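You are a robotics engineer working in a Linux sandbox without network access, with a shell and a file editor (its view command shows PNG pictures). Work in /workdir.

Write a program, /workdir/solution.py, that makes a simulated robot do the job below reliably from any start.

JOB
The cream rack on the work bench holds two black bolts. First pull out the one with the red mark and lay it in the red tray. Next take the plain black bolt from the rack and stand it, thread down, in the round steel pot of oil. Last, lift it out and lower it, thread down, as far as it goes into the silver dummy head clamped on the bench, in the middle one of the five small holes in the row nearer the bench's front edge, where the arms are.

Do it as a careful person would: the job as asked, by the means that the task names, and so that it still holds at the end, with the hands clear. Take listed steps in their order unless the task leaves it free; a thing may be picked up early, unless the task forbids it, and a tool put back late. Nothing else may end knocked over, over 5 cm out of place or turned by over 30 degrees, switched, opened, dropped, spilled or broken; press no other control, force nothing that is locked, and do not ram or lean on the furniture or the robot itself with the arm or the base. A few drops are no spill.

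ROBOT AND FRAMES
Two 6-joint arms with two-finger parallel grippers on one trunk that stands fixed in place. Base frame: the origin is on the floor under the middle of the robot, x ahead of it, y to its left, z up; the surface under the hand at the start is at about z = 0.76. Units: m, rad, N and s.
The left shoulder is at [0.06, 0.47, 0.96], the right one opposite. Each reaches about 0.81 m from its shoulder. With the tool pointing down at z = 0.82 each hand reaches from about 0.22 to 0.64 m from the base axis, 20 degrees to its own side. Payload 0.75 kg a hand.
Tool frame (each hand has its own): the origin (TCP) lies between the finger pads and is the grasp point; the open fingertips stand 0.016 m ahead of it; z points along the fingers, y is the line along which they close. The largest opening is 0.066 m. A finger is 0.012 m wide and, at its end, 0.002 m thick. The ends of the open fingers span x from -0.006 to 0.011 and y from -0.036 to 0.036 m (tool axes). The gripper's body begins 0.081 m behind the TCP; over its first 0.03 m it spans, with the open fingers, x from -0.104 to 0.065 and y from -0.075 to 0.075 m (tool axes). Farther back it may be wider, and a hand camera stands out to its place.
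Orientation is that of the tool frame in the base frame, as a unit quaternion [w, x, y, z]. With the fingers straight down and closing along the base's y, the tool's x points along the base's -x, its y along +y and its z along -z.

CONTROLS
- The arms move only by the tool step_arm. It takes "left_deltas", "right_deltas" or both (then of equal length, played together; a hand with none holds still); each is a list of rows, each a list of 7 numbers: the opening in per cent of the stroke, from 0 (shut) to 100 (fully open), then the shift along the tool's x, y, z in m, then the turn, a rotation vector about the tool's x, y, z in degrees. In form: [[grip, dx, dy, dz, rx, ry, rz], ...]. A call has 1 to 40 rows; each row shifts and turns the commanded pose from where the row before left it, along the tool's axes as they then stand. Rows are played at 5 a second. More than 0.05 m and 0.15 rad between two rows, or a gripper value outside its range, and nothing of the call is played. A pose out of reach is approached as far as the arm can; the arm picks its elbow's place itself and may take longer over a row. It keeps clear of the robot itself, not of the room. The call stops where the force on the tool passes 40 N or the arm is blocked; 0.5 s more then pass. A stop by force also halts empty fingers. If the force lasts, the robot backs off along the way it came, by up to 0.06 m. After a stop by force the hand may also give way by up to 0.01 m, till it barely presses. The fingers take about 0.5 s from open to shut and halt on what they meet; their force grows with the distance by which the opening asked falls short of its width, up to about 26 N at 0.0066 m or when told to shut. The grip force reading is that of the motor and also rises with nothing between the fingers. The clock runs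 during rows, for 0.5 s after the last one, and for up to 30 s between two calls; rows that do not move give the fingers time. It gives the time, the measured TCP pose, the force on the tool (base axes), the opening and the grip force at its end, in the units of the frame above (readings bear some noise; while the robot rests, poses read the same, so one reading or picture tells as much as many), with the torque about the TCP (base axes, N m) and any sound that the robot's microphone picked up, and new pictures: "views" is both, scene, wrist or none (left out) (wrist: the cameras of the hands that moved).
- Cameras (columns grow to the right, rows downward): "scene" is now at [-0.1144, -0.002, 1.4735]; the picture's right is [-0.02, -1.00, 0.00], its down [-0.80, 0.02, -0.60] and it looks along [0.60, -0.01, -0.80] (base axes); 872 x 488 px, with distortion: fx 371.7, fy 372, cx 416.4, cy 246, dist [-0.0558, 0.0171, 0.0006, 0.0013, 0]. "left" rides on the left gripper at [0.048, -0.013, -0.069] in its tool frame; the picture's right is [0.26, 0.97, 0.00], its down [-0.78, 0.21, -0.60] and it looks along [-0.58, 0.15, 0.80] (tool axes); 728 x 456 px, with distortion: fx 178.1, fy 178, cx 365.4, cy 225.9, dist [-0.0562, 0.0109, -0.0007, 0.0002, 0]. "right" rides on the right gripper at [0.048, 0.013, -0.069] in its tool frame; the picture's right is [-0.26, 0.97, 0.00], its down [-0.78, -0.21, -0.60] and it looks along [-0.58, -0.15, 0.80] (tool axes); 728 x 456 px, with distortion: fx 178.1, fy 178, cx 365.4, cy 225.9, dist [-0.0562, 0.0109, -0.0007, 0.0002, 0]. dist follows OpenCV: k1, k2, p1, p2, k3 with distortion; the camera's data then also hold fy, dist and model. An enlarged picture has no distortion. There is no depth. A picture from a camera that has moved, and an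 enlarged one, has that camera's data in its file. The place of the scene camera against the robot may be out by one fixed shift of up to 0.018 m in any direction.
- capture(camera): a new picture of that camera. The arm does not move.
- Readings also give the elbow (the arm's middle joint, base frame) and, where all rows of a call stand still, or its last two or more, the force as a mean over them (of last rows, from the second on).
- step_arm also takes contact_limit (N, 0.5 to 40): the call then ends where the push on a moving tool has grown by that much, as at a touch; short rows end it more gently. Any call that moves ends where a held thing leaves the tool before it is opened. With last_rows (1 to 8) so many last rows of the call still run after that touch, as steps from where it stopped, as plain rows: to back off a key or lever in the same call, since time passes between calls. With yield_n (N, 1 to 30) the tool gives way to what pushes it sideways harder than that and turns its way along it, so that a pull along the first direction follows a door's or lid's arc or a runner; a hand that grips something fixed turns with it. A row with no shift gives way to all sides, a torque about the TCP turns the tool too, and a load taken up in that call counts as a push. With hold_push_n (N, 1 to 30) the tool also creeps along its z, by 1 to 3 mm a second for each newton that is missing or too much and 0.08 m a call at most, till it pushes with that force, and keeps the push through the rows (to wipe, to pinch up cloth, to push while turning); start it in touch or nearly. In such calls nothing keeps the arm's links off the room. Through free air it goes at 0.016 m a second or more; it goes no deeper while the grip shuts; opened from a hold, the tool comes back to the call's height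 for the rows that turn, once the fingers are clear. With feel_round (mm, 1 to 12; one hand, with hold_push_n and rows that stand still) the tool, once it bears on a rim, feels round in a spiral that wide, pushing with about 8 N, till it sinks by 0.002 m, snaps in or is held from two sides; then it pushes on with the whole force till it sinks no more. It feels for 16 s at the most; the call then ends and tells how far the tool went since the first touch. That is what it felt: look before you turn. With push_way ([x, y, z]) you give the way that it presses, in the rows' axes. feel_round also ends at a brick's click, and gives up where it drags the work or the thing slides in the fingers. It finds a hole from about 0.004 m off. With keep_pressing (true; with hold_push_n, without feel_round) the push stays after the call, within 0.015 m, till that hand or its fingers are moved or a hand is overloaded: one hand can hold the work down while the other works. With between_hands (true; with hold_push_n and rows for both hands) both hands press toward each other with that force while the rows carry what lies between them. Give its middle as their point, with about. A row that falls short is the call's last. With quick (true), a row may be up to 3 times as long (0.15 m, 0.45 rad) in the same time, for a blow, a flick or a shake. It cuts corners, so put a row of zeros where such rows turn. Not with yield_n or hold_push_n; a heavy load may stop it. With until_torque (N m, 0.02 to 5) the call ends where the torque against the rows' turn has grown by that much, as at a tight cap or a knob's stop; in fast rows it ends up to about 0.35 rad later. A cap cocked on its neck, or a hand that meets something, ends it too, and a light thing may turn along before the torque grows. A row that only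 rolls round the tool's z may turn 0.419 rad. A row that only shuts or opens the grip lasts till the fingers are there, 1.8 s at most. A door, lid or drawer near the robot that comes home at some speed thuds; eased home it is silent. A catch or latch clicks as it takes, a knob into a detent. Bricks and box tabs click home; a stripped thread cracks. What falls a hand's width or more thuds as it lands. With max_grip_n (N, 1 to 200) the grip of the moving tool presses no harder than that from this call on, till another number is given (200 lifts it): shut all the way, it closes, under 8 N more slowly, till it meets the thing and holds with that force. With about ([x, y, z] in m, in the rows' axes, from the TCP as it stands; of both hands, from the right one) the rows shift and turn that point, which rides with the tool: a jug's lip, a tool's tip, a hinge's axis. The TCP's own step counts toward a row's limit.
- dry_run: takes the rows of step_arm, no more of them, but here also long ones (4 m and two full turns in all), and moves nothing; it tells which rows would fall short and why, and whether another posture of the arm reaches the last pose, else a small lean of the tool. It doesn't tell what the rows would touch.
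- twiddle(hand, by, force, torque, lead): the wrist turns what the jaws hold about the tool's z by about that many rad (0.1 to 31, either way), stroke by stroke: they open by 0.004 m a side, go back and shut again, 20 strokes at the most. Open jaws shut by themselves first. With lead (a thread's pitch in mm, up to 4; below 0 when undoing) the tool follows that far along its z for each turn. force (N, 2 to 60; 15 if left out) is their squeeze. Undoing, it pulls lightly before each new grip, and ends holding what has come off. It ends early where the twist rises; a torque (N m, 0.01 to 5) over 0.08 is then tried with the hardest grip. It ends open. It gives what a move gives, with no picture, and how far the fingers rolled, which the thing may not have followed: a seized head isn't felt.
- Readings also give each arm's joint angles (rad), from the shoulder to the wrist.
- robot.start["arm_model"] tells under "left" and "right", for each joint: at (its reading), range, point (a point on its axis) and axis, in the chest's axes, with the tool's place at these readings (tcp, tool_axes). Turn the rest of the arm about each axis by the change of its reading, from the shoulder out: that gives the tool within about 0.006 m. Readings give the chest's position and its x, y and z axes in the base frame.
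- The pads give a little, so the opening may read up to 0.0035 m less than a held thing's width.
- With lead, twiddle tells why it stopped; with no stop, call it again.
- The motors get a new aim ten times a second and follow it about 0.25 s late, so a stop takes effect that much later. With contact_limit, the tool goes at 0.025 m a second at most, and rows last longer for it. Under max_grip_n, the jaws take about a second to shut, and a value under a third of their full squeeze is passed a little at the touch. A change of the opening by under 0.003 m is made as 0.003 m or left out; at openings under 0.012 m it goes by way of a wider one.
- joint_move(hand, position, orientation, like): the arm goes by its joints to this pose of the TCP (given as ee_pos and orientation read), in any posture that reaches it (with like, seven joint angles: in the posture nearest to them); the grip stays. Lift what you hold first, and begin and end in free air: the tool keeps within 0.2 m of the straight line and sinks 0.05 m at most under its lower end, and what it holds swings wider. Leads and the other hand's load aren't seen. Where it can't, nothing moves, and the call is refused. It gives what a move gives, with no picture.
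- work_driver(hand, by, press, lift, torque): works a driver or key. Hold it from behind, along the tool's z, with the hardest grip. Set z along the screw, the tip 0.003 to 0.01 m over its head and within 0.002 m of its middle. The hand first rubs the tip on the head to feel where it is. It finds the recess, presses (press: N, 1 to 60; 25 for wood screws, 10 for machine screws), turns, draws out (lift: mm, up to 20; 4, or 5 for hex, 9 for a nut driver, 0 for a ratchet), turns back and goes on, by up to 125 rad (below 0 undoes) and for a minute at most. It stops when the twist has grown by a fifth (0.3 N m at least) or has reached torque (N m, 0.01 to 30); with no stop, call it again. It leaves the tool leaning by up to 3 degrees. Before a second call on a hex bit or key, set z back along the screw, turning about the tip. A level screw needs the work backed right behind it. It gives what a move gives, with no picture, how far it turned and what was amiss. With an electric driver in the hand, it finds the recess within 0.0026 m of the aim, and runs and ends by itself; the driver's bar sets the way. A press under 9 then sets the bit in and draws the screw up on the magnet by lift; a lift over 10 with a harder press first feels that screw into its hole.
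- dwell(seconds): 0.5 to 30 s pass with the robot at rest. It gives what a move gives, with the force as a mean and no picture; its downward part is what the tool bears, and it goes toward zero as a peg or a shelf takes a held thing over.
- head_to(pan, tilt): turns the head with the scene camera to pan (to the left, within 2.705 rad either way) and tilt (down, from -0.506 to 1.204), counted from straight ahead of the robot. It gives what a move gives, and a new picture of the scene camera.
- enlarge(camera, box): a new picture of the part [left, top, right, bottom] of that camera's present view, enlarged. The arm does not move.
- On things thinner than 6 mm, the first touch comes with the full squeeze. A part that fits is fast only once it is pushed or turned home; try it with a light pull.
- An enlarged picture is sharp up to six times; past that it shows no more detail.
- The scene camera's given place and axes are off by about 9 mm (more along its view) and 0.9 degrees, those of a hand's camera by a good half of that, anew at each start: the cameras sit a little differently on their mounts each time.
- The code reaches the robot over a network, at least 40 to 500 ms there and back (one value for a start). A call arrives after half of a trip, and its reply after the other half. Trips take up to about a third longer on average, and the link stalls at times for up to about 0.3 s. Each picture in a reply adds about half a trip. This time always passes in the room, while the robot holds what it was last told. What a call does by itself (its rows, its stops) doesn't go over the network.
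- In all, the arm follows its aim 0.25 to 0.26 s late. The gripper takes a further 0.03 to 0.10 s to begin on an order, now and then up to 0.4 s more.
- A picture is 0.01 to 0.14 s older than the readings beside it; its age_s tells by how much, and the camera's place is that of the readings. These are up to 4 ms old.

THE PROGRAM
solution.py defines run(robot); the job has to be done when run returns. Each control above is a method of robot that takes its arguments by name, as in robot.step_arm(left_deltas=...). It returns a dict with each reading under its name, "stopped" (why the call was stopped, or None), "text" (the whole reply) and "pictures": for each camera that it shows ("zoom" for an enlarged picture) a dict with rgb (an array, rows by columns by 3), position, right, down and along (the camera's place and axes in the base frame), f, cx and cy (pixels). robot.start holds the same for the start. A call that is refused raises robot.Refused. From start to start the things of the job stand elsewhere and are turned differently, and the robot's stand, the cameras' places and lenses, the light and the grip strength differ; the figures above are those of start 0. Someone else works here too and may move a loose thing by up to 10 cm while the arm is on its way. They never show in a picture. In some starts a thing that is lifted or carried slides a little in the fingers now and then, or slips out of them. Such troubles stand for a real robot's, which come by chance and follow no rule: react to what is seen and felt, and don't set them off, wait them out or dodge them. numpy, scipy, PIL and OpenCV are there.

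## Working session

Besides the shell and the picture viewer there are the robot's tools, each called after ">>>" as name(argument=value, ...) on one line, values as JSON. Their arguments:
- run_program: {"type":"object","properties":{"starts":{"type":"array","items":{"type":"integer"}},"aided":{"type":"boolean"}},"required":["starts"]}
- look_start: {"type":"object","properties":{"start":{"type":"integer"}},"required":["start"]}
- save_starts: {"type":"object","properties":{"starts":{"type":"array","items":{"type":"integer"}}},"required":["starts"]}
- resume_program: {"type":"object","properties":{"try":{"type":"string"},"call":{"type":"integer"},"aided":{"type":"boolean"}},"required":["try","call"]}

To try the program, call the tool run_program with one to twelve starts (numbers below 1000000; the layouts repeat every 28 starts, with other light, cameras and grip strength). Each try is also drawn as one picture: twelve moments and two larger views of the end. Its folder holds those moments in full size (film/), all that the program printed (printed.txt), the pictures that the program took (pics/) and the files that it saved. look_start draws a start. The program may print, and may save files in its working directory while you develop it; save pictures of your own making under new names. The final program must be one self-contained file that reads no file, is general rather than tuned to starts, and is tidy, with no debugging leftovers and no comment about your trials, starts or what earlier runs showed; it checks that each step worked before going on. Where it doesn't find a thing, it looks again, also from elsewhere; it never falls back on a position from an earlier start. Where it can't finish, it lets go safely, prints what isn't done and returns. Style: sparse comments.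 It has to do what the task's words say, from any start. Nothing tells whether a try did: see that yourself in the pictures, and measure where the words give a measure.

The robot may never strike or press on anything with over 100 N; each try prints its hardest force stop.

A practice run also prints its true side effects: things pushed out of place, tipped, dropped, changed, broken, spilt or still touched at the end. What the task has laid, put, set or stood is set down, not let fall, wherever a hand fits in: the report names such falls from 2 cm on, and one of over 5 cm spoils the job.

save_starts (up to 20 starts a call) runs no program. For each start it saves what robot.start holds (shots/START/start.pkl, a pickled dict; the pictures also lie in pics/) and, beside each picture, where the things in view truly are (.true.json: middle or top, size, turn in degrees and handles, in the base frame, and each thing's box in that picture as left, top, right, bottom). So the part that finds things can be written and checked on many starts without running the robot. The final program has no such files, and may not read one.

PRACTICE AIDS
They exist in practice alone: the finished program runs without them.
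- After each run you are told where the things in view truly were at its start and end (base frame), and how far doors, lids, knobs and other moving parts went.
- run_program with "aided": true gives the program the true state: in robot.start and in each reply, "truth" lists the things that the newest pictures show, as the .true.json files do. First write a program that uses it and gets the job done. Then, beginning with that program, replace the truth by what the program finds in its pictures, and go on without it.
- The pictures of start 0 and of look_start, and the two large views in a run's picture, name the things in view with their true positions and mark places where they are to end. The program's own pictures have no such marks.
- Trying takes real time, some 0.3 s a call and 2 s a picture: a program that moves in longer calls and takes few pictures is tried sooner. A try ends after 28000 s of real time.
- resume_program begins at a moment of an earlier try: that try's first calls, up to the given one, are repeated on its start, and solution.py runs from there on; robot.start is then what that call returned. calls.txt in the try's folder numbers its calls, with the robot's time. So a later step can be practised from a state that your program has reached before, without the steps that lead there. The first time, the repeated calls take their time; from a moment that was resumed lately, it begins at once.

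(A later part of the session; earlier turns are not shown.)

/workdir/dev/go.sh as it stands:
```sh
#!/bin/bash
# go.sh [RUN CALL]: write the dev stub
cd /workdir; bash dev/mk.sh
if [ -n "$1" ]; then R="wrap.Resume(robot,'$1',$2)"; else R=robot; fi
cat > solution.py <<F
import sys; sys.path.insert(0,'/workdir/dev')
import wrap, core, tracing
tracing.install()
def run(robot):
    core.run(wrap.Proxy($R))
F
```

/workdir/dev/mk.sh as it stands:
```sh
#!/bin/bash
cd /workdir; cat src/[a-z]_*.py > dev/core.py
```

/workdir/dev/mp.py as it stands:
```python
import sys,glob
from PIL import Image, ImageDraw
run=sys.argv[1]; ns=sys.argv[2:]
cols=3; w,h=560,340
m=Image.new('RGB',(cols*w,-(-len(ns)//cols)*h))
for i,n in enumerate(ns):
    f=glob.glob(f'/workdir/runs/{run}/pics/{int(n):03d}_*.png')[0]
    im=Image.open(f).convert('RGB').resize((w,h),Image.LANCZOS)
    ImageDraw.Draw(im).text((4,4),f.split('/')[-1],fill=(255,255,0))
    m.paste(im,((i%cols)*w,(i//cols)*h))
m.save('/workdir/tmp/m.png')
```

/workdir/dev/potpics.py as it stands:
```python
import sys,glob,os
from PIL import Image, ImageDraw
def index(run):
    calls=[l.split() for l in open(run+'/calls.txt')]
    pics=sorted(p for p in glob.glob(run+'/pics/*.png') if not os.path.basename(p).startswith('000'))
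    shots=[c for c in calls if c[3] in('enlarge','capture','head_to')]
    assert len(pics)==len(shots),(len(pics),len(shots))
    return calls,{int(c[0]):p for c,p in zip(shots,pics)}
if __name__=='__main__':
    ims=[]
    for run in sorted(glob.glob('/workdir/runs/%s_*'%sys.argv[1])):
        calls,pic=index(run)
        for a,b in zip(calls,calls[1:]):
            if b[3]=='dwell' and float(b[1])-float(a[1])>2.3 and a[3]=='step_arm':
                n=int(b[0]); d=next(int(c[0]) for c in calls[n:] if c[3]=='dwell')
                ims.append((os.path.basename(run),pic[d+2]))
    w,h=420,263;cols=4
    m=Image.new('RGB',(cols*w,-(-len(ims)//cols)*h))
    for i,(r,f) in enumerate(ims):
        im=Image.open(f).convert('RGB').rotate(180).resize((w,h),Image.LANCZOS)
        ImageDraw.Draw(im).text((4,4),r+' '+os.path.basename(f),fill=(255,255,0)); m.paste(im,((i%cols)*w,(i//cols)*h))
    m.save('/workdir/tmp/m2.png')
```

View /workdir/tmp/m2.png

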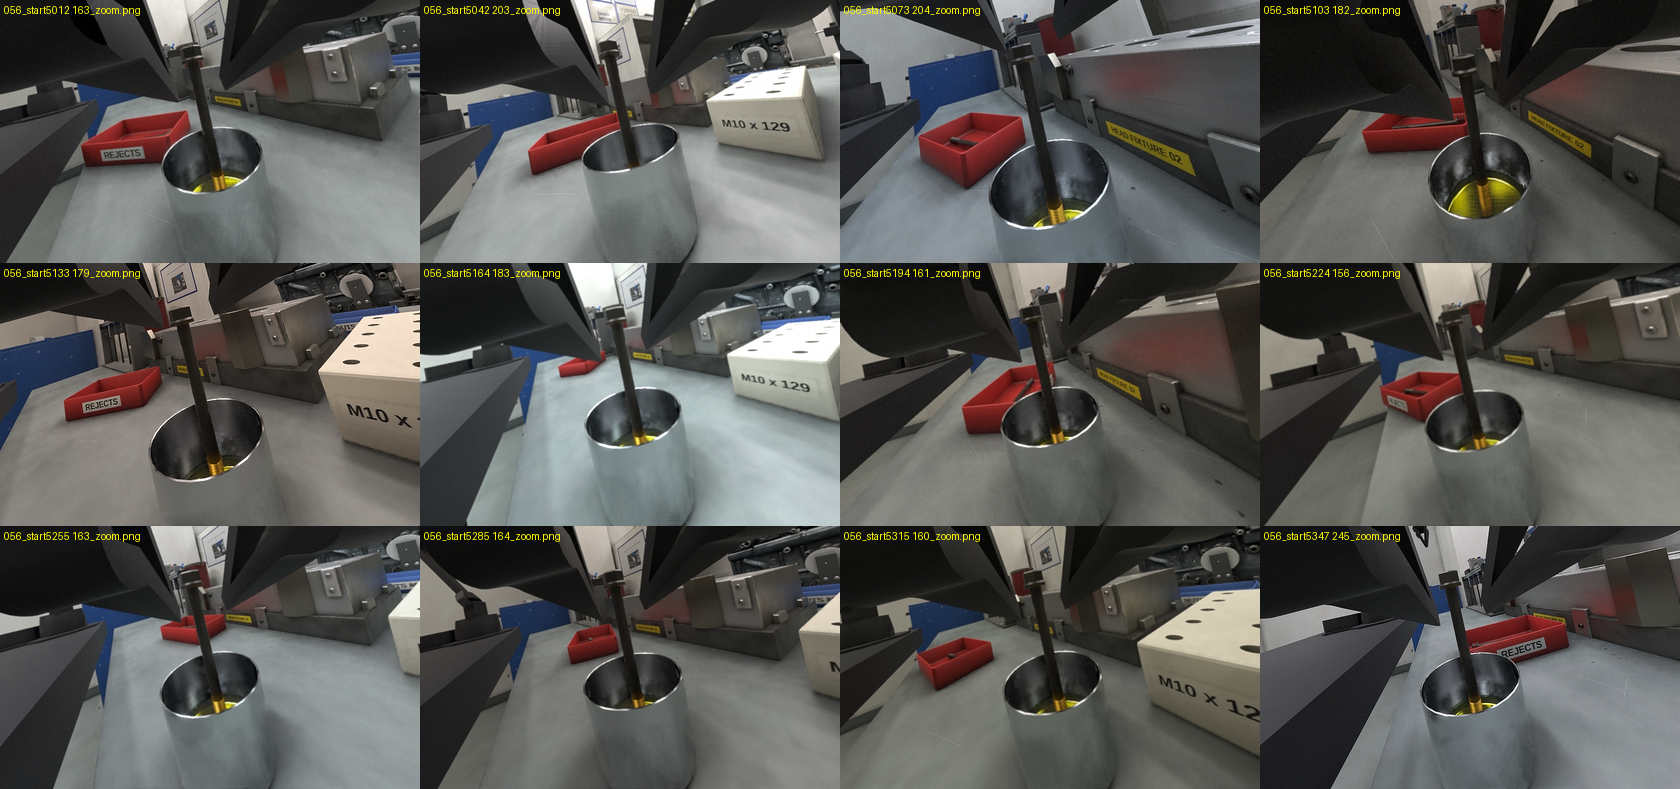

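View /workdir/runs/056_start5073/film.png

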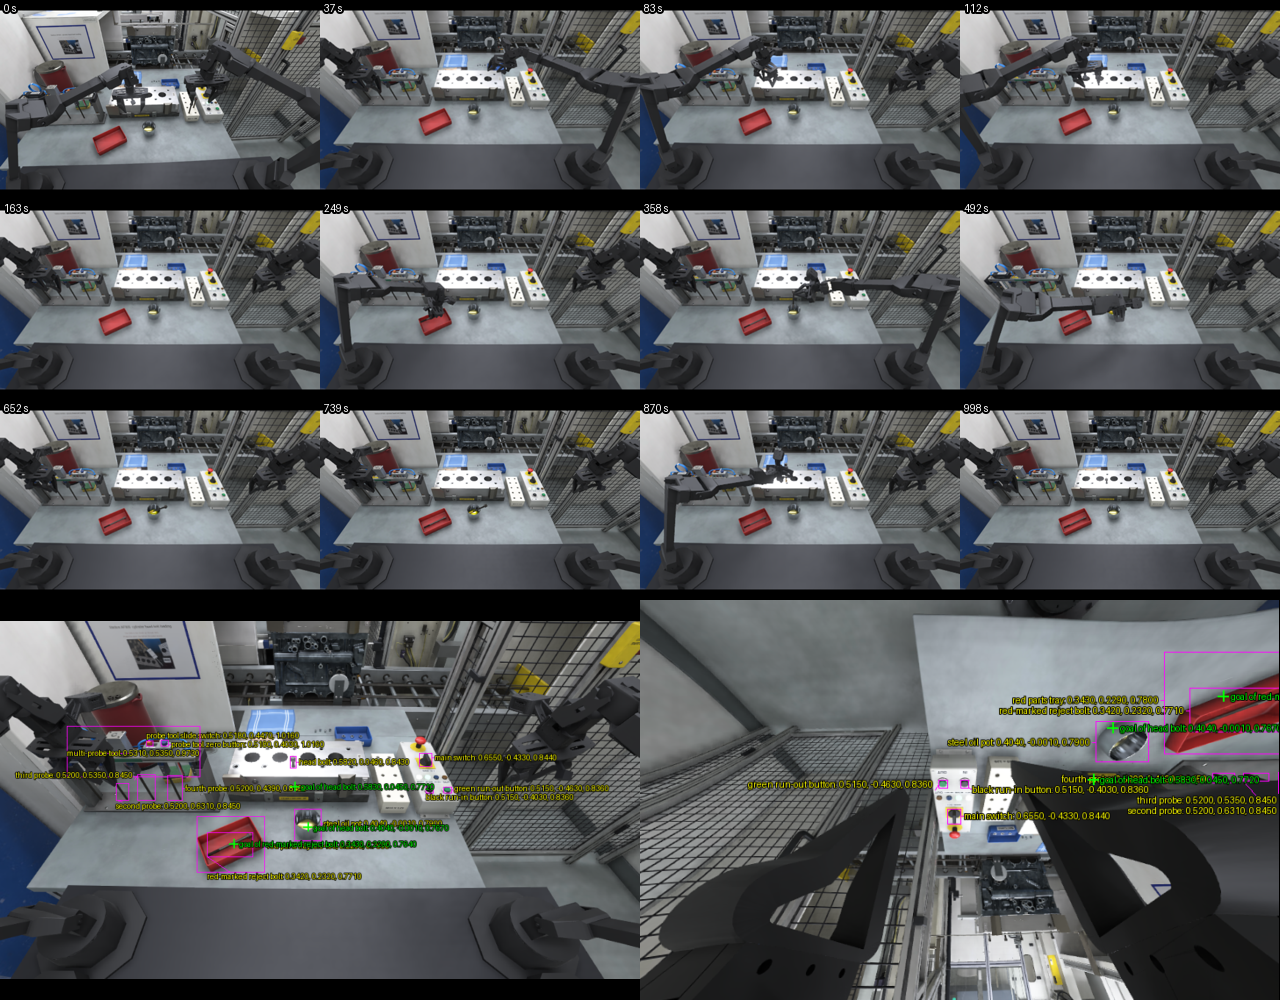

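```bash
cd /workdir && python3 - <<'F'
import sys; sys.path.insert(0,'dev')
from potpics import index
import os
calls,pic=index('runs/056_start5073')
out=[]
for c in calls[160:]:
    n=int(c[0]); out.append(f"{n}:{c[1]} {c[3][:5]}"+(' '+os.path.basename(pic[n])[:-4] if n in pic else '')+(' '+' '.join(c[4:]) if len(c)>4 else ''))
print(' | '.join(out))
F
cat src/c_arm.py
```

```text
161:383.3 enlar 194_zoom | 162:387.2 step_ | 163:388.9 step_ | 164:391.8 dwell | 165:393.5 step_ | 166:395.6 step_ | 167:396.0 enlar 200_zoom | 168:398.1 dwell | 169:398.5 enlar 203_zoom | 170:399.5 enlar 204_zoom | 171:409.7 step_ | 172:410.8 joint | 173:412.5 step_ | 174:420.4 step_ | 175:421.6 joint | 176:423.0 dwell | 177:423.4 enlar 212_zoom | 178:424.2 enlar 213_zoom | 179:428.9 step_ | 180:430.8 step_ | 181:432.7 step_ | 182:435.4 step_ | 183:437.3 step_ | 184:439.0 step_ | 185:441.5 step_ | 186:442.6 joint | 187:449.7 step_ | 188:450.8 joint | 189:451.2 enlar 225_zoom | 190:457.8 enlar 226_zoom | 191:459.8 dwell | 192:460.2 enlar 228_zoom | 193:462.5 head_ 229_scene | 194:463.2 enlar 230_zoom | 195:465.3 step_ | 196:471.3 step_ | 197:472.4 joint | 198:473.8 dwell | 199:474.2 enlar 235_zoom | 200:480.4 step_ | 201:481.5 joint | 202:485.6 step_ | 203:492.1 step_ | 204:493.3 joint | 205:494.7 dwell | 206:495.1 enlar 243_zoom | 207:496.0 enlar 244_zoom | 208:501.1 step_ | 209:503.0 step_ | 210:504.7 step_ | 211:507.2 step_ | 212:508.4 joint | 213:515.0 step_ | 214:516.2 joint | 215:516.5 enlar 252_zoom | 216:523.0 enlar 253_zoom | 217:525.0 dwell | 218:525.4 enlar 256_zoom | 219:527.8 head_ 257_scene | 220:528.4 enlar 258_zoom | 221:530.3 step_ | 222:536.3 step_ | 223:537.4 joint | 224:538.8 dwell | 225:539.2 enlar 263_zoom | 226:545.4 step_ | 227:546.5 joint | 228:550.4 step_ | 229:557.2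 step_ | 230:558.4 joint | 231:559.8 dwell | 232:560.2 enlar 271_zoom | 233:561.0 enlar 272_zoom | 234:570.0 step_ | 235:571.2 joint | 236:571.6 enlar 275_zoom | 237:578.1 enlar 276_zoom | 238:580.1 dwell | 239:580.5 enlar 278_zoom | 240:583.2 dwell | 241:583.7 enlar 280_zoom | 242:587.0 step_ | 243:593.4 step_ | 244:594.5 joint | 245:595.9 dwell | 246:596.3 enlar 286_zoom | 247:597.2 enlar 287_zoom | 248:605.9 step_ | 249:607.0 joint | 250:607.4 enlar 290_zoom | 251:614.0 enlar 291_zoom | 252:616.0 dwell | 253:616.4 enlar 293_zoom | 254:619.3 dwell | 255:619.7 enlar 296_zoom | 256:623.3 step_ | 257:630.0 step_ | 258:631.1 joint | 259:632.5 dwell | 260:632.9 enlar 301_zoom | 261:633.7 enlar 302_zoom | 262:642.9 step_ | 263:644.0 joint | 264:644.4 enlar 305_zoom | 265:650.4 enlar 306_zoom | 266:652.5 dwell | 267:652.9 enlar 309_zoom | 268:655.7 dwell | 269:656.1 enlar 311_zoom | 270:659.7 step_ | 271:666.8 step_ | 272:667.9 joint | 273:669.4 dwell | 274:669.8 enlar 316_zoom | 275:670.6 enlar 317_zoom | 276:679.9 step_ | 277:681.0 joint | 278:681.5 enlar 320_zoom | 279:687.7 enlar 321_zoom | 280:689.8 dwell | 281:690.2 enlar 324_zoom | 282:693.0 dwell | 283:693.4 enlar 326_zoom | 284:696.7 step_ | 285:703.0 step_ | 286:704.1 joint | 287:705.5 dwell | 288:705.9 enlar 331_zoom | 289:706.8 enlar 332_zoom | 290:711.8 step_ | 291:713.7 step_ | 292:715.4 step_ | 293:718.1 step_ | 294:719.2 joint | 295:725.7 step_ | 296:726.8 joint | 297:727.2 enlar 341_zoom | 298:733.9 enlar 342_zoom | 299:735.9 dwell | 300:736.3 enlar 344_zoom | 301:738.7 head_ 345_scene | 302:739.3 enlar 346_zoom | 303:741.5 step_ | 304:747.5 step_ | 305:748.6 joint | 306:750.0 dwell | 307:750.4 enlar 351_zoom | 308:756.6 step_ | 309:757.7 joint | 310:762.0 step_ | 311:768.2 step_ | 312:769.4 joint | 313:770.7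 dwell | 314:771.1 enlar 358_zoom | 315:772.0 enlar 359_zoom | 316:777.0 step_ | 317:778.9 step_ | 318:780.8 step_ | 319:784.1 step_ | 320:791.4 step_ | 321:792.5 joint | 322:793.9 dwell | 323:794.3 enlar 368_zoom | 324:795.1 enlar 369_zoom | 325:800.4 step_ | 326:803.5 step_ | 327:806.5 step_ | 328:809.5 step_ | 329:812.4 step_ | 330:815.5 step_ | 331:816.9 dwell | 332:817.3 enlar 377_zoom | 333:818.1 enlar 378_zoom | 334:823.5 step_ | 335:826.4 step_ | 336:829.5 step_ | 337:832.3 step_ | 338:833.7 dwell | 339:834.1 enlar 385_zoom | 340:835.0 enlar 386_zoom | 341:839.6 step_ | 342:841.3 step_ | 343:844.0 step_ | 344:846.9 step_ | 345:848.3 dwell | 346:848.7 enlar 392_zoom | 347:849.6 enlar 393_zoom | 348:854.3 step_ | 349:856.0 step_ | 350:858.8 step_ | 351:860.1 dwell | 352:860.5 enlar 398_zoom | 353:861.4 enlar 399_zoom | 354:866.7 step_ | 355:869.6 step_ | 356:872.5 step_ | 357:875.4 step_ | 358:878.3 step_ | 359:881.2 step_ | 360:882.6 dwell | 361:883.0 enlar 408_zoom | 362:883.9 enlar 409_zoom | 363:889.3 step_ | 364:892.2 step_ | 365:893.7 dwell | 366:894.1 enlar 413_zoom | 367:895.0 enlar 414_zoom | 368:899.9 step_ | 369:901.6 step_ | 370:904.3 step_ | 371:907.2 step_ | 372:910.3 step_ | 373:913.2 step_ | 374:916.1 step_ | 375:919.1 step_ | 376:920.5 dwell | 377:920.9 enlar 425_zoom | 378:921.8 enlar 426_zoom | 379:927.4 step_ | 380:930.5 step_ | 381:933.4 step_ | 382:936.3 step_ | 383:937.7 dwell | 384:938.1 enlar 432_zoom | 385:938.9 enlar 433_zoom | 386:943.9 step_ | 387:946.4 step_ | 388:948.9 step_ | 389:951.4 step_ | 390:953.1 step_ | 391:955.1 dwell | 392:956.8 step_ | 393:958.9 step_ | 394:966.5 step_ | 395:967.6 joint | 396:969.1 dwell | 397:969.5 enlar 446_zoom | 398:971.4 enlar 447_zoom | 399:978.0 enlar 448_zoom | 400:980.0 dwell | 401:980.4 enlar 450_zoom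 | 402:983.2 dwell | 403:983.6 enlar 452_zoom | 404:985.0 enlar 453_zoom | 405:991.4 enlar 454_zoom | 406:993.5 dwell | 407:993.9 enlar 456_zoom | 408:996.8 dwell | 409:997.2 enlar 458_zoom
# ---------------------------------------------------------------- arms

class Arm:
    """One arm. Each joint is aimed past its goal by as much as it sticks and sags."""

    SAG = np.array([0, -0.21, -0.1, -0.5, -0.55, 0]) * DEG
    FRICTION = np.array([0.17, 0.45, 0.3, 0.32, 0.27, 0.3]) * DEG
    LOAD_FRICTION = np.array([0, 0.1, 0.06, 0, 0, 0]) * DEG

    def __init__(self, cell, hand):
        self.cell, self.hand = cell, hand
        self.read()
        self.aim = self.q.copy()
        self.opening = STROKE
        self.bias = np.zeros((2, 6))
        self.held = None

    def read(self):
        reply, hand = self.cell.reply, self.hand
        q = np.delete(reply[hand + '_joint angles'], 2) * SIGN[hand]
        w, x, y, z = reply[hand + '_orientation']
        T = frame(reply[hand + '_ee_pos'], Rotation.from_quat([x, y, z, w]).as_matrix())
        weight = np.r_[[5.0] * 3, [0.5] * 3]
        J = slopes(lambda v: weight * gap(T, forward(hand, v)), q)
        self.q = q - np.linalg.solve(J.T @ J + np.eye(6), J.T @ (weight * gap(T, forward(hand, q))))
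        self.width = reply[hand + '_width']

    @property
    def tool(self):
        return self.cell.cal.links(self.hand, self.q)[2]

    @property
    def slipped(self):
        return self.held is not None and self.width < 0.005

    def check_load(self):
        if self.slipped:
            bolt = self.held
            bolt.let_go()
            bolt.lost = True
            raise Trouble(f'the {bolt.name} bolt slipped out of the {self.hand} hand')

    def boxes(self):
        return arm_boxes(self.hand, self.cell.cal.links(self.hand, self.q), self.width)

    def points(self):
        return arm_points(self.hand, self.cell.cal.links(self.hand, self.q), self.width)

    def lag(self, q, way):
        load = gravity_load(self.hand, q)
        return (self.SAG * load + way * (self.FRICTION + self.LOAD_FRICTION * np.abs(load))
                + self.bias[0] * (1 - way) / 2 + self.bias[1] * (1 + way) / 2)

    def learn_lag(self, way):
        miss = np.clip(0.7 * (self.aim - self.q - self.lag(self.q, way)), -0.5 * DEG, 0.5 * DEG)
        self.bias = np.clip(self.bias + miss * np.array([way < -0.9, way > 0.9]), -1.5 * DEG, 1.5 * DEG)

    def play(self, aims, rest=1):
        """Play one row for each aim. Gives the reason for a stop, or None."""
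        grip = float(np.clip(100 * self.opening / STROKE, 0, 100))
        poses = [forward(self.hand, q) for q in [self.aim, *aims]]
        rows = []
        for A, B in zip(poses, poses[1:]):
            step = gap(A, B)
            parts = int(max(np.linalg.norm(step[:3]) / 0.04, np.linalg.norm(step[3:]) / 0.12)) + 1
            for k in range(parts):
                step = gap(between(A, B, k / parts), between(A, B, (k + 1) / parts))
                rows.append([grip, *step[:3].tolist(), *(step[3:] / DEG).tolist()])
        rows += [[grip, 0, 0, 0, 0, 0, 0]] * rest
        for first in range(0, len(rows), 40):
            stop = self.cell.call('step_arm', views='none', **{self.hand + '_deltas': rows[first:first + 40]})
            if stop or self.slipped:
                self.aim = self.q + self.lag(self.q, np.zeros(6))
                self.anchor(self.q)
                self.check_load()
                return stop
        if len(aims):
            self.aim = aims[-1]
        return None

    def anchor(self, q):
        """Command a near posture outright, which rows cannot do: their errors add up."""
        aim = q + self.lag(q, np.tanh((q - self.q) / (0.5 * DEG)))
        T = forward(self.hand, aim)
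        x, y, z, w = Rotation.from_matrix(T[:3, :3]).as_quat().tolist()
        try:
            stop = self.cell.call('joint_move', hand=self.hand, position=T[:3, 3].tolist(), orientation=[w, x, y, z],
                                  like=np.insert(aim * SIGN[self.hand], 2, 0).tolist())
        except self.cell.robot.Refused:
            return
        self.aim = self.q + self.lag(self.q, np.zeros(6)) if stop else aim

    def follow(self, stops):
        """Go from posture to posture, easing off and on at each."""
        aims, start = [], self.q
        for stop in stops:
            way = np.tanh((stop - start) / (0.5 * DEG))
            count = int(np.abs((stop - start) * [1.6, 1.6, 1.3, 0.7, 1, 0.7]).max() / (4.5 * DEG)) + 2
            part = np.arange(1, count + 1) / count
            aims += [q + self.lag(q, way) for q in start + np.outer(part - np.sin(2 * np.pi * part) / 10, stop - start)]
            start = stop
        return self.play(aims)

    def glide(self, T, step=0.012, free=True):
        """Move the tool along a straight line to T."""
        start = self.tool
        way_to_go = gap(start, T)
        count = int(max(np.linalg.norm(way_to_go[:3]), 0.3 * np.linalg.norm(way_to_go[3:])) / step) + 1
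        q, aims = self.q, []
        for k in range(1, count + 1):
            previous, q = q, self.cell.cal.joints_for(self.hand, between(start, T, k / count), q)
            way = np.tanh((q - previous) * count / (0.1 * DEG))
            aims.append(q + self.lag(q, way))
        stop = self.play(aims)
        if free and not stop:
            self.learn_lag(way)
        return stop

    def ease(self, T, onward):
        """Come to T with each joint already going the way that leads on to the onward pose."""
        goal = self.cell.cal.joints_for(self.hand, T, self.q)
        ahead = self.cell.cal.joints_for(self.hand, onward, goal) - goal
        way = np.where(ahead < 0, -1.0, 1.0)
        run_up = way * np.maximum(np.abs(ahead), 0.7 * DEG)
        aims = [goal - run_up + self.lag(goal, -way)] * 3
        aims += [goal - part * run_up + self.lag(goal, way) for part in (1, 0.75, 0.5, 0.25, 0)]
        stop = self.play(aims)
        if not stop:
            self.learn_lag(way)
        return stop

    def grip(self, opening):
        self.opening = opening
        return self.play([], rest=3)
```

```bash
cd /workdir && python3 dev/mp.py 056_start5073 213 230 235 244 258 272 287 302 317 332 346 359
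```

```text
(no output)
```

View /workdir/tmp/m.png

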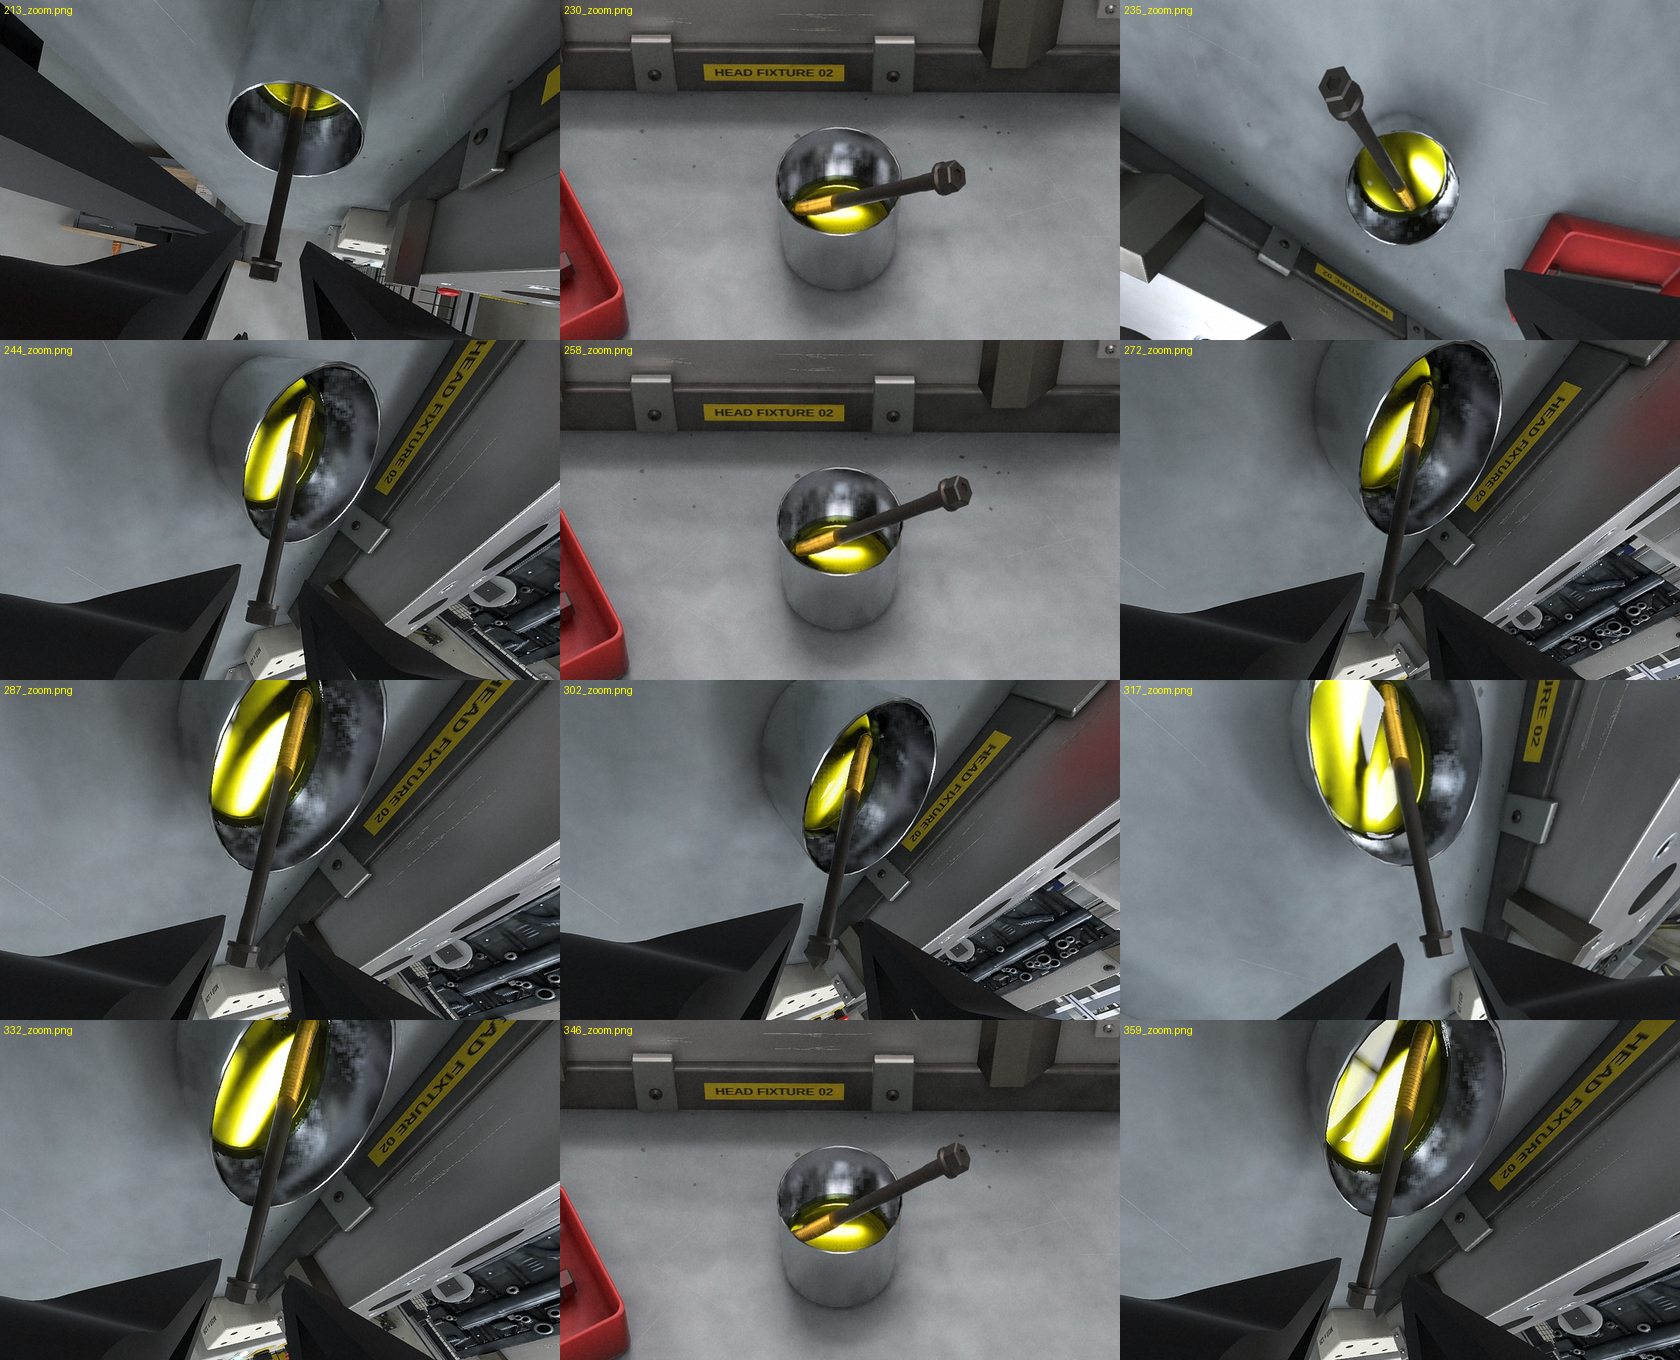

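```bash
cd /workdir && bash dev/go.sh; cat dev/tracing.py | head -120
```

```text
"""Dev only: logs what the job does, against the truth where there is one."""
import core, wrap, traceback, time
from core import *
from wrap import log, mm, deg
def grip_height(g): return inverse(g)[2,3]
def truth(c,b):
    t=getattr(c,'_truth',{}).get('red-marked reject bolt' if b.name.startswith('red') else 'head bolt')
    return '' if not t else 'truth(#%d) %s tilt %s'%(t[0],mm(t[1]['centre']),t[1]['tilt'])
def hook(cls,name,after,before=None):
    f=getattr(cls,name)
    def g(self,*a,**k):
        if before: before(self,*a,**k)
        r=f(self,*a,**k)
        if after: after(self,r,*a,**k)
        return r
    setattr(cls,name,g)
def N(c): return '#%d'%c.robot.n
def bs(b): return '%s centre %s tilt %s'%(b.name,mm(apply(b.pose,0.071*UP)),str(deg(np.arccos(np.clip(b.pose[2,2],-1,1))))+' '+str(deg(b.pose[:2,2])))+(' grip h %s slant %s ahead %s y %s'%(mm(grip_height(b.in_hand)),deg(np.arcsin(-b.in_hand[2,2])),mm(apply(b.in_hand,grip_height(b.in_hand)*UP)[2]),mm(b.in_hand[1,3])) if b.holder else '')
def install(M=core):
    def seen(c,r,*a,**k):
        c.__dict__.setdefault('_truth',{}).update({x['name']:(c.robot.n,x) for x in c.robot.last.get('truth',[])})
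    hook(M.Cell,'look',seen)
    def mv(tag):
        def f(a,r,T,*x,**k):
            s=''
            if a.held: s='tip miss %s'%mm(apply(a.tool,a.held.in_hand[:3,3])-apply(T,a.held.in_hand[:3,3]))
            log(N(a.cell),'  ',tag,a.hand,mm(a.tool[:3,3]),'miss',mm(a.tool[:3,3]-T[:3,3]),deg(rotvec(a.tool[:3,:3]@T[:3,:3].T)),s,'F',np.round(a.cell.reply[a.hand+'_contact_force']),r or '')
        return f
    hook(M.Arm,'glide',mv('glide')); hook(M.Arm,'ease',mv('ease'))
    hook(M.Arm,'grip',lambda a,r,o,**k:log(N(a.cell),'  grip',a.hand,o,'->',a.width))
    hook(M.Cell,'travel',lambda c,r,a,q:log(N(c),'  travel',a.hand,deg(a.q).round(),mm(a.tool[:3,3]).round()))
    hook(M.Cell,'learn',lambda c,r,v:log(N(c),'  learn',v.camera,r) if not r or c.bolts else None)
    hook(M.Handler,'measure',lambda c,r,b,*a,**k:log(N(c),'measure',r,np.round(M.measure_bolt.last,1),bs(b),truth(c,b)))
    def dump(c,bolt,views,spread):
        import pickle,copy
        vs=[copy.copy(v) for v in views]
        for v in vs: v.__dict__.pop('tones',None)
        t=getattr(c,'_truth',{}).get('red-marked reject bolt' if bolt.name.startswith('red') else 'head bolt')
        with open('probs.pkl','ab') as f: pickle.dump(dict(n=c.robot.n,views=vs,prior=bolt.pose,held=bool(bolt.holder),spread=spread,truth=t),f)
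    hook(M.Handler,'measure',None,dump)
    hook(M.Handler,'seize',lambda c,r,b,s:log(N(c),'seized',bs(b)),lambda c,b,s:log(N(c),'seize',s.hand,'cost %.1f'%s.cost,'h',mm(grip_height(s.in_hand)),'slant',deg(np.arcsin(-s.in_hand[2,2])),'az',deg(np.arctan2(s.tool[1,2],s.tool[0,2])),deg(s.q).round()))
    hook(M.Job,'find',lambda c,r,n:log(N(c),'found',n,mm(getattr(c,n)[:2,3]),deg(np.arctan2(getattr(c,n)[1,0],getattr(c,n)[0,0])),[(x[0],x[1]['centre'],x[1]['yaw']) for k,x in c._truth.items() if k in ('red parts tray','steel oil pot') and n in k]))
    hook(M.Job,'find_bolts',lambda c,r:log(N(c),'bolts',[bs(b) for b in c.bolts.values()],'places',c.cal.x[:8]))
    for n in ('hand_over','pick_up','lay_in_tray','stand_in_pot','set_in_head'):
        hook(M.Job,n,None,lambda c,*a,n=n:log(N(c),'==',n,'t',c.reply['t']))
    fr=M.fit_fallen
    def g(views,*a):
        r=fr(views,*a); log('  fit_fallen',[v.camera for v in views],np.round(M.fit_fallen.last,1),None if r is None else mm(apply(r,BOLT_ENDS)).round().tolist()); return r
    M.fit_fallen=g
    hook(M.Handler,'search',lambda c,r,b:log(N(c),'searched',bs(b),truth(c,b)),lambda c,b:log(N(c),'== search',bs(b)))
    br=M.band_redness
    def f(*a): r=br(*a); log('redness',round(float(r),2)); return r
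    M.band_redness=f
    init=M.Trouble.__init__
    def tr(self,*a): init(self,*a); log('TROUBLE',*a) if 'out of reach' not in a[0] else None
    M.Trouble.__init__=tr
def drops(step,part,M=core):
    todo=[step]
    for n in ('lay_in_tray','stand_in_pot','set_in_head'):
        hook(M.Job,n,None,lambda c,*a,n=n:setattr(c,'_step',n))
    def arm(c,a,q):
        if a.held and todo and c._step==step: todo.pop(); c.robot.part=part
    hook(M.Cell,'travel',None,arm)
```

>>> run_program(starts=[5073,5347], aided=true)

```text
start 5073: the program ran to its end; ended at 494 s after 210 calls; force stops 0; side effects: none; picture: runs/057_start5073/film.png
truly, at the start (base frame, m): red-marked reject bolt middle [0.55, -0.312, 0.837], turned 48.0 degrees; reject tray top [0.343, 0.229, 0.764], turned 120.0 degrees; head bolt middle [0.5, -0.268, 0.837], turned -90.0 degrees; steel oil pot middle [0.404, -0.001, 0.79], turned -30.0 degrees; red parts tray middle [0.343, 0.229, 0.78], turned 120.0 degrees; dummy head on the bench middle [0.63, 0.033, 0.843], turned -90.0 degrees; probe tool zero button middle [0.518, 0.403, 1.016], slid to -0.0 (shut 0.0, open 0.004); right seat foot middle [0.52, 0.391, 0.89], slid to -0.0 (shut 0.0, open 0.003); probe tool slide switch middle [0.518, 0.447, 1.016], slid to 0.0 (shut 0.0, open 0.012); black run-in button middle [0.515, -0.403, 0.836], slid to -0.0 (shut 0.0, open 0.004); fourth probe middle [0.52, 0.439, 0.845], slid to -0.0 (shut 0.0, open 0.014); green run-out button middle [0.515, -0.463, 0.836], slid to -0.0 (shut 0.0, open 0.004)
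truly, at the end (base frame, m): red-marked reject bolt middle [0.34, 0.23, 0.771], turned 33.0 degrees; reject tray top [0.343, 0.229, 0.764], turned 120.0 degrees; head bolt middle [0.582, 0.045, 0.843], turned 15.0 degrees; steel oil pot middle [0.404, -0.001, 0.79], turned -30.0 degrees; probe tool zero button middle [0.518, 0.403, 1.016], slid to -0.0 (shut 0.0, open 0.004); probe tool slide switch middle [0.518, 0.447, 1.016], slid to 0.0 (shut 0.0, open 0.012); multi-probe tool middle [0.531, 0.535, 0.973], turned -90.0 degrees; fourth probe middle [0.52, 0.439, 0.845], slid to -0.0 (shut 0.0, open 0.014); black run-in button middle [0.515, -0.403, 0.836], slid to -0.0 (shut 0.0, open 0.004); green run-out button middle [0.515, -0.463, 0.836], slid to -0.0 (shut 0.0, open 0.004); third probe middle [0.52, 0.535, 0.845], slid to -0.0 (shut 0.0, open 0.014); red parts tray middle [0.343, 0.229, 0.78], turned 120.0 degrees; second probe middle [0.52, 0.631, 0.845], slid to -0.0 (shut 0.0, open 0.014); main switch middle [0.655, -0.433, 0.844], turned to 90.0 degrees (shut 0.0, open 90.0)
truly, parts that move: probe tool zero button slides from 0 (shut) to 4 (open) mm: -0 at the start, -0 to -0 on the way, -0 at the end; right seat foot slides from 0 (shut) to 3 (open) mm: -0 at the start, -0 to -0 on the way, -0 at the end; probe tool slide switch slides from 0 (shut) to 12 (open) mm: 0 at the start, 0 to 0 on the way, 0 at the end; black run-in button slides from 0 (shut) to 4 (open) mm: -0 at the start, -0 to -0 on the way, -0 at the end; fourth probe slides from 0 (shut) to 14 (open) mm: -0 at the start, -0 to -0 on the way, -0 at the end; green run-out button slides from 0 (shut) to 4 (open) mm: -0 at the start, -0 to -0 on the way, -0 at the end; main switch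 turns from 0 (shut) to 90 (open) degrees: 90 at the start, 90 to 90 on the way, 90 at the end; third probe slides from 0 (shut) to 14 (open) mm: -0 at the start, -0 to -0 on the way, -0 at the end
Done

start 5347: the program ran to its end; ended at 521 s after 238 calls; force stops 0; side effects: none; picture: runs/057_start5347/film.png
truly, at the start (base frame, m): red-marked reject bolt middle [0.55, -0.212, 0.837], turned 48.0 degrees; reject tray top [0.39, 0.096, 0.764], turned -2.0 degrees; head bolt middle [0.5, -0.168, 0.837], turned -90.0 degrees; steel oil pot middle [0.291, -0.056, 0.79], turned -56.0 degrees; black run-in button middle [0.515, -0.303, 0.836], slid to -0.0 (shut 0.0, open 0.004); green run-out button middle [0.515, -0.363, 0.836], slid to -0.0 (shut 0.0, open 0.004); red parts tray middle [0.39, 0.096, 0.78], turned -2.0 degrees; bolt rack middle [0.6, -0.19, 0.79], turned -90.0 degrees; main switch middle [0.655, -0.333, 0.844], turned to 90.0 degrees (shut 0.0, open 90.0); dummy head on the bench middle [0.63, 0.133, 0.843], turned -90.0 degrees; red emergency stop button middle [0.75, -0.333, 0.857], slid to 0.0 (shut 0.0, open 0.008)
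truly, at the end (base frame, m): red-marked reject bolt middle [0.394, 0.098, 0.771], turned -89.0 degrees; reject tray top [0.39, 0.096, 0.764], turned -2.0 degrees; head bolt middle [0.583, 0.145, 0.843], turned -15.0 degrees; steel oil pot middle [0.291, -0.056, 0.79], turned -56.0 degrees; probe tool zero button middle [0.518, 0.503, 1.016], slid to -0.0 (shut 0.0, open 0.004); right seat foot middle [0.52, 0.491, 0.89], slid to -0.0 (shut 0.0, open 0.003); multi-probe tool middle [0.531, 0.635, 0.973], turned -90.0 degrees; green run-out button middle [0.515, -0.363, 0.836], slid to -0.0 (shut 0.0, open 0.004); fourth probe middle [0.52, 0.539, 0.845], slid to -0.0 (shut 0.0, open 0.014); black run-in button middle [0.515, -0.303, 0.836], slid to -0.0 (shut 0.0, open 0.004); third probe middle [0.52, 0.635, 0.845], slid to -0.0 (shut 0.0, open 0.014)
truly, parts that move: black run-in button slides from 0 (shut) to 4 (open) mm: -0 at the start, -0 to -0 on the way, -0 at the end; green run-out button slides from 0 (shut) to 4 (open) mm: -0 at the start, -0 to -0 on the way, -0 at the end; main switch turns from 0 (shut) to 90 (open) degrees: 90 at the start, 90 to 90 on the way, 90 at the end; red emergency stop button slides from 0 (shut) to 8 (open) mm: 0 at the start, 0 to 0 on the way, 0 at the end; probe tool zero button slides from 0 (shut) to 4 (open) mm: -0 at the start, -0 to -0 on the way, -0 at the end; probe tool slide switch slides from 0 (shut) to 12 (open) mm: 0 at the start, 0 to 0 on the way, 0 at the end; right seat foot slides from 0 (shut) to 3 (open) mm: -0 at the start, -0 to -0 on the way, -0 at the end; fourth probe slides from 0 (shut) to 14 (open) mm: -0 at the start, -0 to -0 on the way, -0 at the end
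Done
```

```bash
cd /workdir && for s in 5073 5347; do echo "--- $s"; sed -n '/== lay_in_tray/,$p' runs/057_start$s/log.txt | grep -E "measure|TROUBLE|seize|==|grip .* 0 ->" | sed 's/red-marked/red/' | cut -c1-190; done
```

```text
--- 5073
#74 == lay_in_tray t 138.9
#74 == pick_up t 138.9
#74 seize right cost 13.3 h 110.3 slant 35.0 az 70.0 [  -0.   31.  100.   72.   54. -119.]
#80 measure True [18.3 30. ] red centre [ 546.9 -313.6  837. ] tilt 0.7 [-0.4 -0.6] truth(#80) [ 550. -312.  837.] tilt 0
#83   grip right 0 -> 0.0087
#83 seized red centre [ 547.7 -313.9  837. ] tilt 0.8 [-0.6 -0.5] grip h 109.9 slant 35.0 ahead 1.8 y 0.0
#84 == hand_over t 179.2
#89 measure True [20.6 35. ] red centre [358.4  60.9 948.9] tilt 0.6 [0.3 0.5] grip h 110.7 slant 34.8 ahead 2.1 y 0.9 truth(#89) [361.  63. 950.] tilt 1
#89 seize left cost 8.1 h 73.0 slant 25.0 az -70.2 [-45.  11. 123.  56. -28. -42.]
#95 measure True [20.7 37. ] red centre [360.6  61.6 953.8] tilt 1.0 [0.2 0.9] grip h 109.4 slant 34.0 ahead 3.4 y -0.2 truth(#95) [362.  63. 953.] tilt 1
#101   grip left 0 -> 0.0087
#102 seized red centre [361.2  61.6 956. ] tilt 0.7 [0.  0.7] grip h 70.4 slant 24.8 ahead 5.8 y -0.0
#111 measure True [14. 24.] red centre [340.7 233.6 832.3] tilt 83.7 [ 28.6 -49.2] grip h 74.1 slant 25.2 ahead 7.8 y 0.4 truth(#111) [342. 234. 832.] tilt 87
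#120 measure True [23.3 42. ] red centre [340.4 228.7 771.1] tilt 88.1 [ 29.2 -49.3] truth(#120) [340. 230. 771.] tilt 88
#120 == stand_in_pot t 277.2
#120 == pick_up t 277.2
#122 seize right cost 1.9 h 96.1 slant 35.0 az 50.0 [ 12.  21. 123. -70. -32.  42.]
#129 measure True [18.4 30. ] plain centre [ 496.8 -269.4  836.7] tilt 0.7 [ 0.5 -0.6] truth(#129) [ 500. -268.  837.] tilt 0
#132   grip right 0 -> 0.0087
#132 seized plain centre [ 496.6 -269.2  836.7] tilt 0.7 [ 0.4 -0.5] grip h 97.8 slant 34.9 ahead 0.8 y -0.0
#139 measure True [15.1 31. ] plain centre [401.1   2.4 922.8] tilt 2.8 [-1.8  2.2] grip h 97.1 slant 32.2 ahead 5.6 y -0.8 truth(#139) [405.   2. 923.] tilt 1
#144 measure True [12.8 25. ] plain centre [403.6  -4.6 848.8] tilt 2.2 [ 1.  -1.9] grip h 96.8 slant 34.3 ahead 2.9 y -0.8 truth(#144) [407.  -4. 848.] tilt 3
#148 measure True [12.8 24. ] plain centre [403.6  -3.1 842.4] tilt 0.8 [ 0.  -0.8] grip h 97.1 slant 35.1 ahead 2.4 y -1.3 truth(#148) [407.  -2. 842.] tilt 1
#157 measure True [23.5 42. ] plain centre [401.3  -1.7 834.9] tilt 0.2 [-0.2 -0.1] truth(#157) [405.   0. 835.] tilt 0
#157 == set_in_head t 360.8
#157 == pick_up t 360.8
#159 seize left cost 4.1 h 110.3 slant 35.0 az -109.9 [-38.  43.  77. -65.  59. 107.]
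#165 measure True [23. 43.] plain centre [404.2  -1.5 835.1] tilt 0.3 [0.3 0.1] truth(#165) [405.   0. 835.] tilt 0
#168   grip left 0 -> 0.0087
#168 seized plain centre [403.4  -1.2 835.1] tilt 0.3 [-0.1  0.2] grip h 109.9 slant 35.1 ahead 1.7 y 0.0
#174 measure True [24.5 37. ] plain centre [580.8  45.8 948.9] tilt 13.2 [  5.  -12.1] grip h 126.9 slant 22.2 ahead 11.9 y -0.4 truth(#174) [582.  48. 951.] tilt 14
#179 measure True [23.4 36. ] plain centre [581.   44.3 969.3] tilt 1.6 [ 1.2 -1. ] grip h 124.5 slant 21.1 ahead 12.6 y -0.8 truth(#179) [583.  46. 970.] tilt 1
#185 measure True [24.1 37. ] plain centre [580.4  42.4 950.6] tilt 0.5 [ 0.4 -0.2] grip h 125.2 slant 21.1 ahead 12.3 y -0.8 truth(#185) [582.  45. 951.] tilt 0
#198 measure True [5.1 7. ] plain centre [580.7  42.6 840.5] tilt 0.0 [-0. -0.] truth(#198) [582.  45. 843.] tilt 0
#202 measure True [5.1 7. ] plain centre [580.6  42.5 840.5] tilt 0.2 [-0.2  0.1] truth(#202) [582.  45. 843.] tilt 0
#204 measure True [13.3 25. ] red centre [339.5 228.4 771.1] tilt 88.1 [ 28.9 -49.4] truth(#204) [340. 230. 771.] tilt 88
#208 measure True [5.1 7. ] plain centre [580.6  42.4 840.5] tilt 0.3 [-0.2  0.1] truth(#208) [582.  45. 843.] tilt 0
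#210 measure True [13.4 25. ] red centre [339.5 228.3 771.1] tilt 88.1 [ 28.9 -49.4] truth(#210) [340. 230. 771.] tilt 88
--- 5347
#74 == lay_in_tray t 123.0
#74 == pick_up t 123.0
#74 seize right cost 8.9 h 104.1 slant 35.0 az 70.0 [  14.   33.   97.   78.   44. -114.]
#80 measure True [19.6 30. ] red centre [ 546.5 -211.2  836.9] tilt 0.8 [-0.1 -0.8] truth(#80) [ 550. -212.  837.] tilt 0
#83   grip right 0 -> 0.0087
#83 seized red centre [ 547.3 -211.5  836.9] tilt 0.9 [-0.6 -0.6] grip h 104.3 slant 35.1 ahead 0.4 y 0.0
#107 measure True [19. 33.] red centre [396.8  98.8 823.1] tilt 73.0 [-54.7  -2.8] grip h 112.3 slant 47.0 ahead 2.4 y 1.1 truth(#105) [395.  99. 825.] tilt 73
#107 == hand_over t 218.0
#112 measure True [20.2 35. ] red centre [360.8  60.1 956.6] tilt 1.0 [-0.7 -0.7] grip h 107.6 slant 47.7 ahead 2.5 y -0.1 truth(#112) [364.  59. 958.] tilt 0
#112 seize left cost 7.9 h 65.5 slant 30.0 az -79.5 [-41.  14. 116.  85. -33. -62.]
#119 measure True [18.5 34. ] red centre [361.4  61.9 958.7] tilt 0.7 [-0.5  0.4] grip h 106.8 slant 46.5 ahead 3.7 y -0.0 truth(#119) [365.  60. 959.] tilt 0
#122   grip left 0 -> 0.0087
#123 seized red centre [361.3  61.9 958.7] tilt 1.0 [-1.   0.3] grip h 65.8 slant 29.9 ahead 0.5 y -0.0
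#147 measure True [11.7 21. ] red centre [388.9  98.3 833.1] tilt 84.3 [-57.    1.5] grip h 65.2 slant 29.5 ahead 1.6 y 0.3 truth(#145) [392.  98. 833.] tilt 86
#161 measure True [22.8 47. ] red centre [395.   99.8 771.1] tilt 88.1 [-57.3   1.2] truth(#161) [394.  98. 771.] tilt 88
#161 == stand_in_pot t 359.5
#161 == pick_up t 359.5
#161 seize right cost 2.0 h 96.1 slant 35.0 az 60.0 [ 24.  27. 111. -77. -30.  52.]
#167 measure True [19.9 30. ] plain centre [ 497.4 -166.4  836.9] tilt 0.5 [-0.5 -0.2] truth(#167) [ 500. -168.  837.] tilt 0
#170   grip right 0 -> 0.0087
#170 seized plain centre [ 497.9 -166.8  836.9] tilt 0.5 [-0.5 -0.2] grip h 95.5 slant 34.9 ahead 0.7 y 0.0
#177 measure True [17.8 28. ] plain centre [287.7 -54.1 924.2] tilt 0.9 [0.2 0.8] grip h 96.5 slant 34.0 ahead 2.4 y -0.1 truth(#177) [291. -56. 926.] tilt 0
#182 measure True [14.6 29.6] plain centre [289.4 -54.3 845.4] tilt 1.1 [0.2 1. ] grip h 96.6 slant 33.1 ahead 3.2 y -0.4 truth(#182) [292. -57. 847.] tilt 0
#191 measure True [26.5 44. ] plain centre [289.  -54.5 835.3] tilt 0.5 [-0.5  0.2] truth(#191) [292. -56. 835.] tilt 0
#191 == set_in_head t 415.7
#191 == pick_up t 415.7
#193 seize left cost 4.2 h 110.3 slant 35.0 az -119.6 [-51.  40.  83. -67.  56. 110.]
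#199 measure True [22.6 46. ] plain centre [289.8 -54.8 835.1] tilt 0.2 [-0.2  0. ] truth(#199) [292. -56. 835.] tilt 0
#202   grip left 0 -> 0.009
#202 seized plain centre [291.9 -56.  835.1] tilt 0.4 [-0.4  0.1] grip h 111.1 slant 35.0 ahead 1.8 y -0.0
#208 measure True [23.1 36. ] plain centre [582.  144.3 969.4] tilt 0.6 [ 0.3 -0.6] grip h 113.2 slant 34.5 ahead 3.8 y 0.4 truth(#208) [585. 143. 970.] tilt 1
#214 measure True [24. 37.] plain centre [579.9 145.2 953.2] tilt 0.6 [-0.4  0.5] grip h 113.3 slant 34.9 ahead 3.7 y 0.6 truth(#214) [583. 145. 954.] tilt 1
#226 measure True [5.1 7. ] plain centre [579.5 145.3 840.8] tilt 0.1 [-0.   0.1] truth(#226) [583. 145. 843.] tilt 0
#230 measure True [5. 7.] plain centre [579.5 145.4 840.8] tilt 0.1 [0.  0.1] truth(#230) [583. 145. 843.] tilt 0
#232 measure True [15.2 25. ] red centre [393.3  98.9 771.1] tilt 88.0 [-57.3   0.8] truth(#232) [394.  98. 771.] tilt 88
#236 measure True [5. 7.] plain centre [579.5 145.3 840.8] tilt 0.1 [0.1 0.1] truth(#236) [583. 145. 843.] tilt 0
#238 measure True [15.2 25. ] red centre [393.1  98.9 771.1] tilt 88.0 [-57.3   0.8] truth(#238) [394.  98. 771.] tilt 88
```

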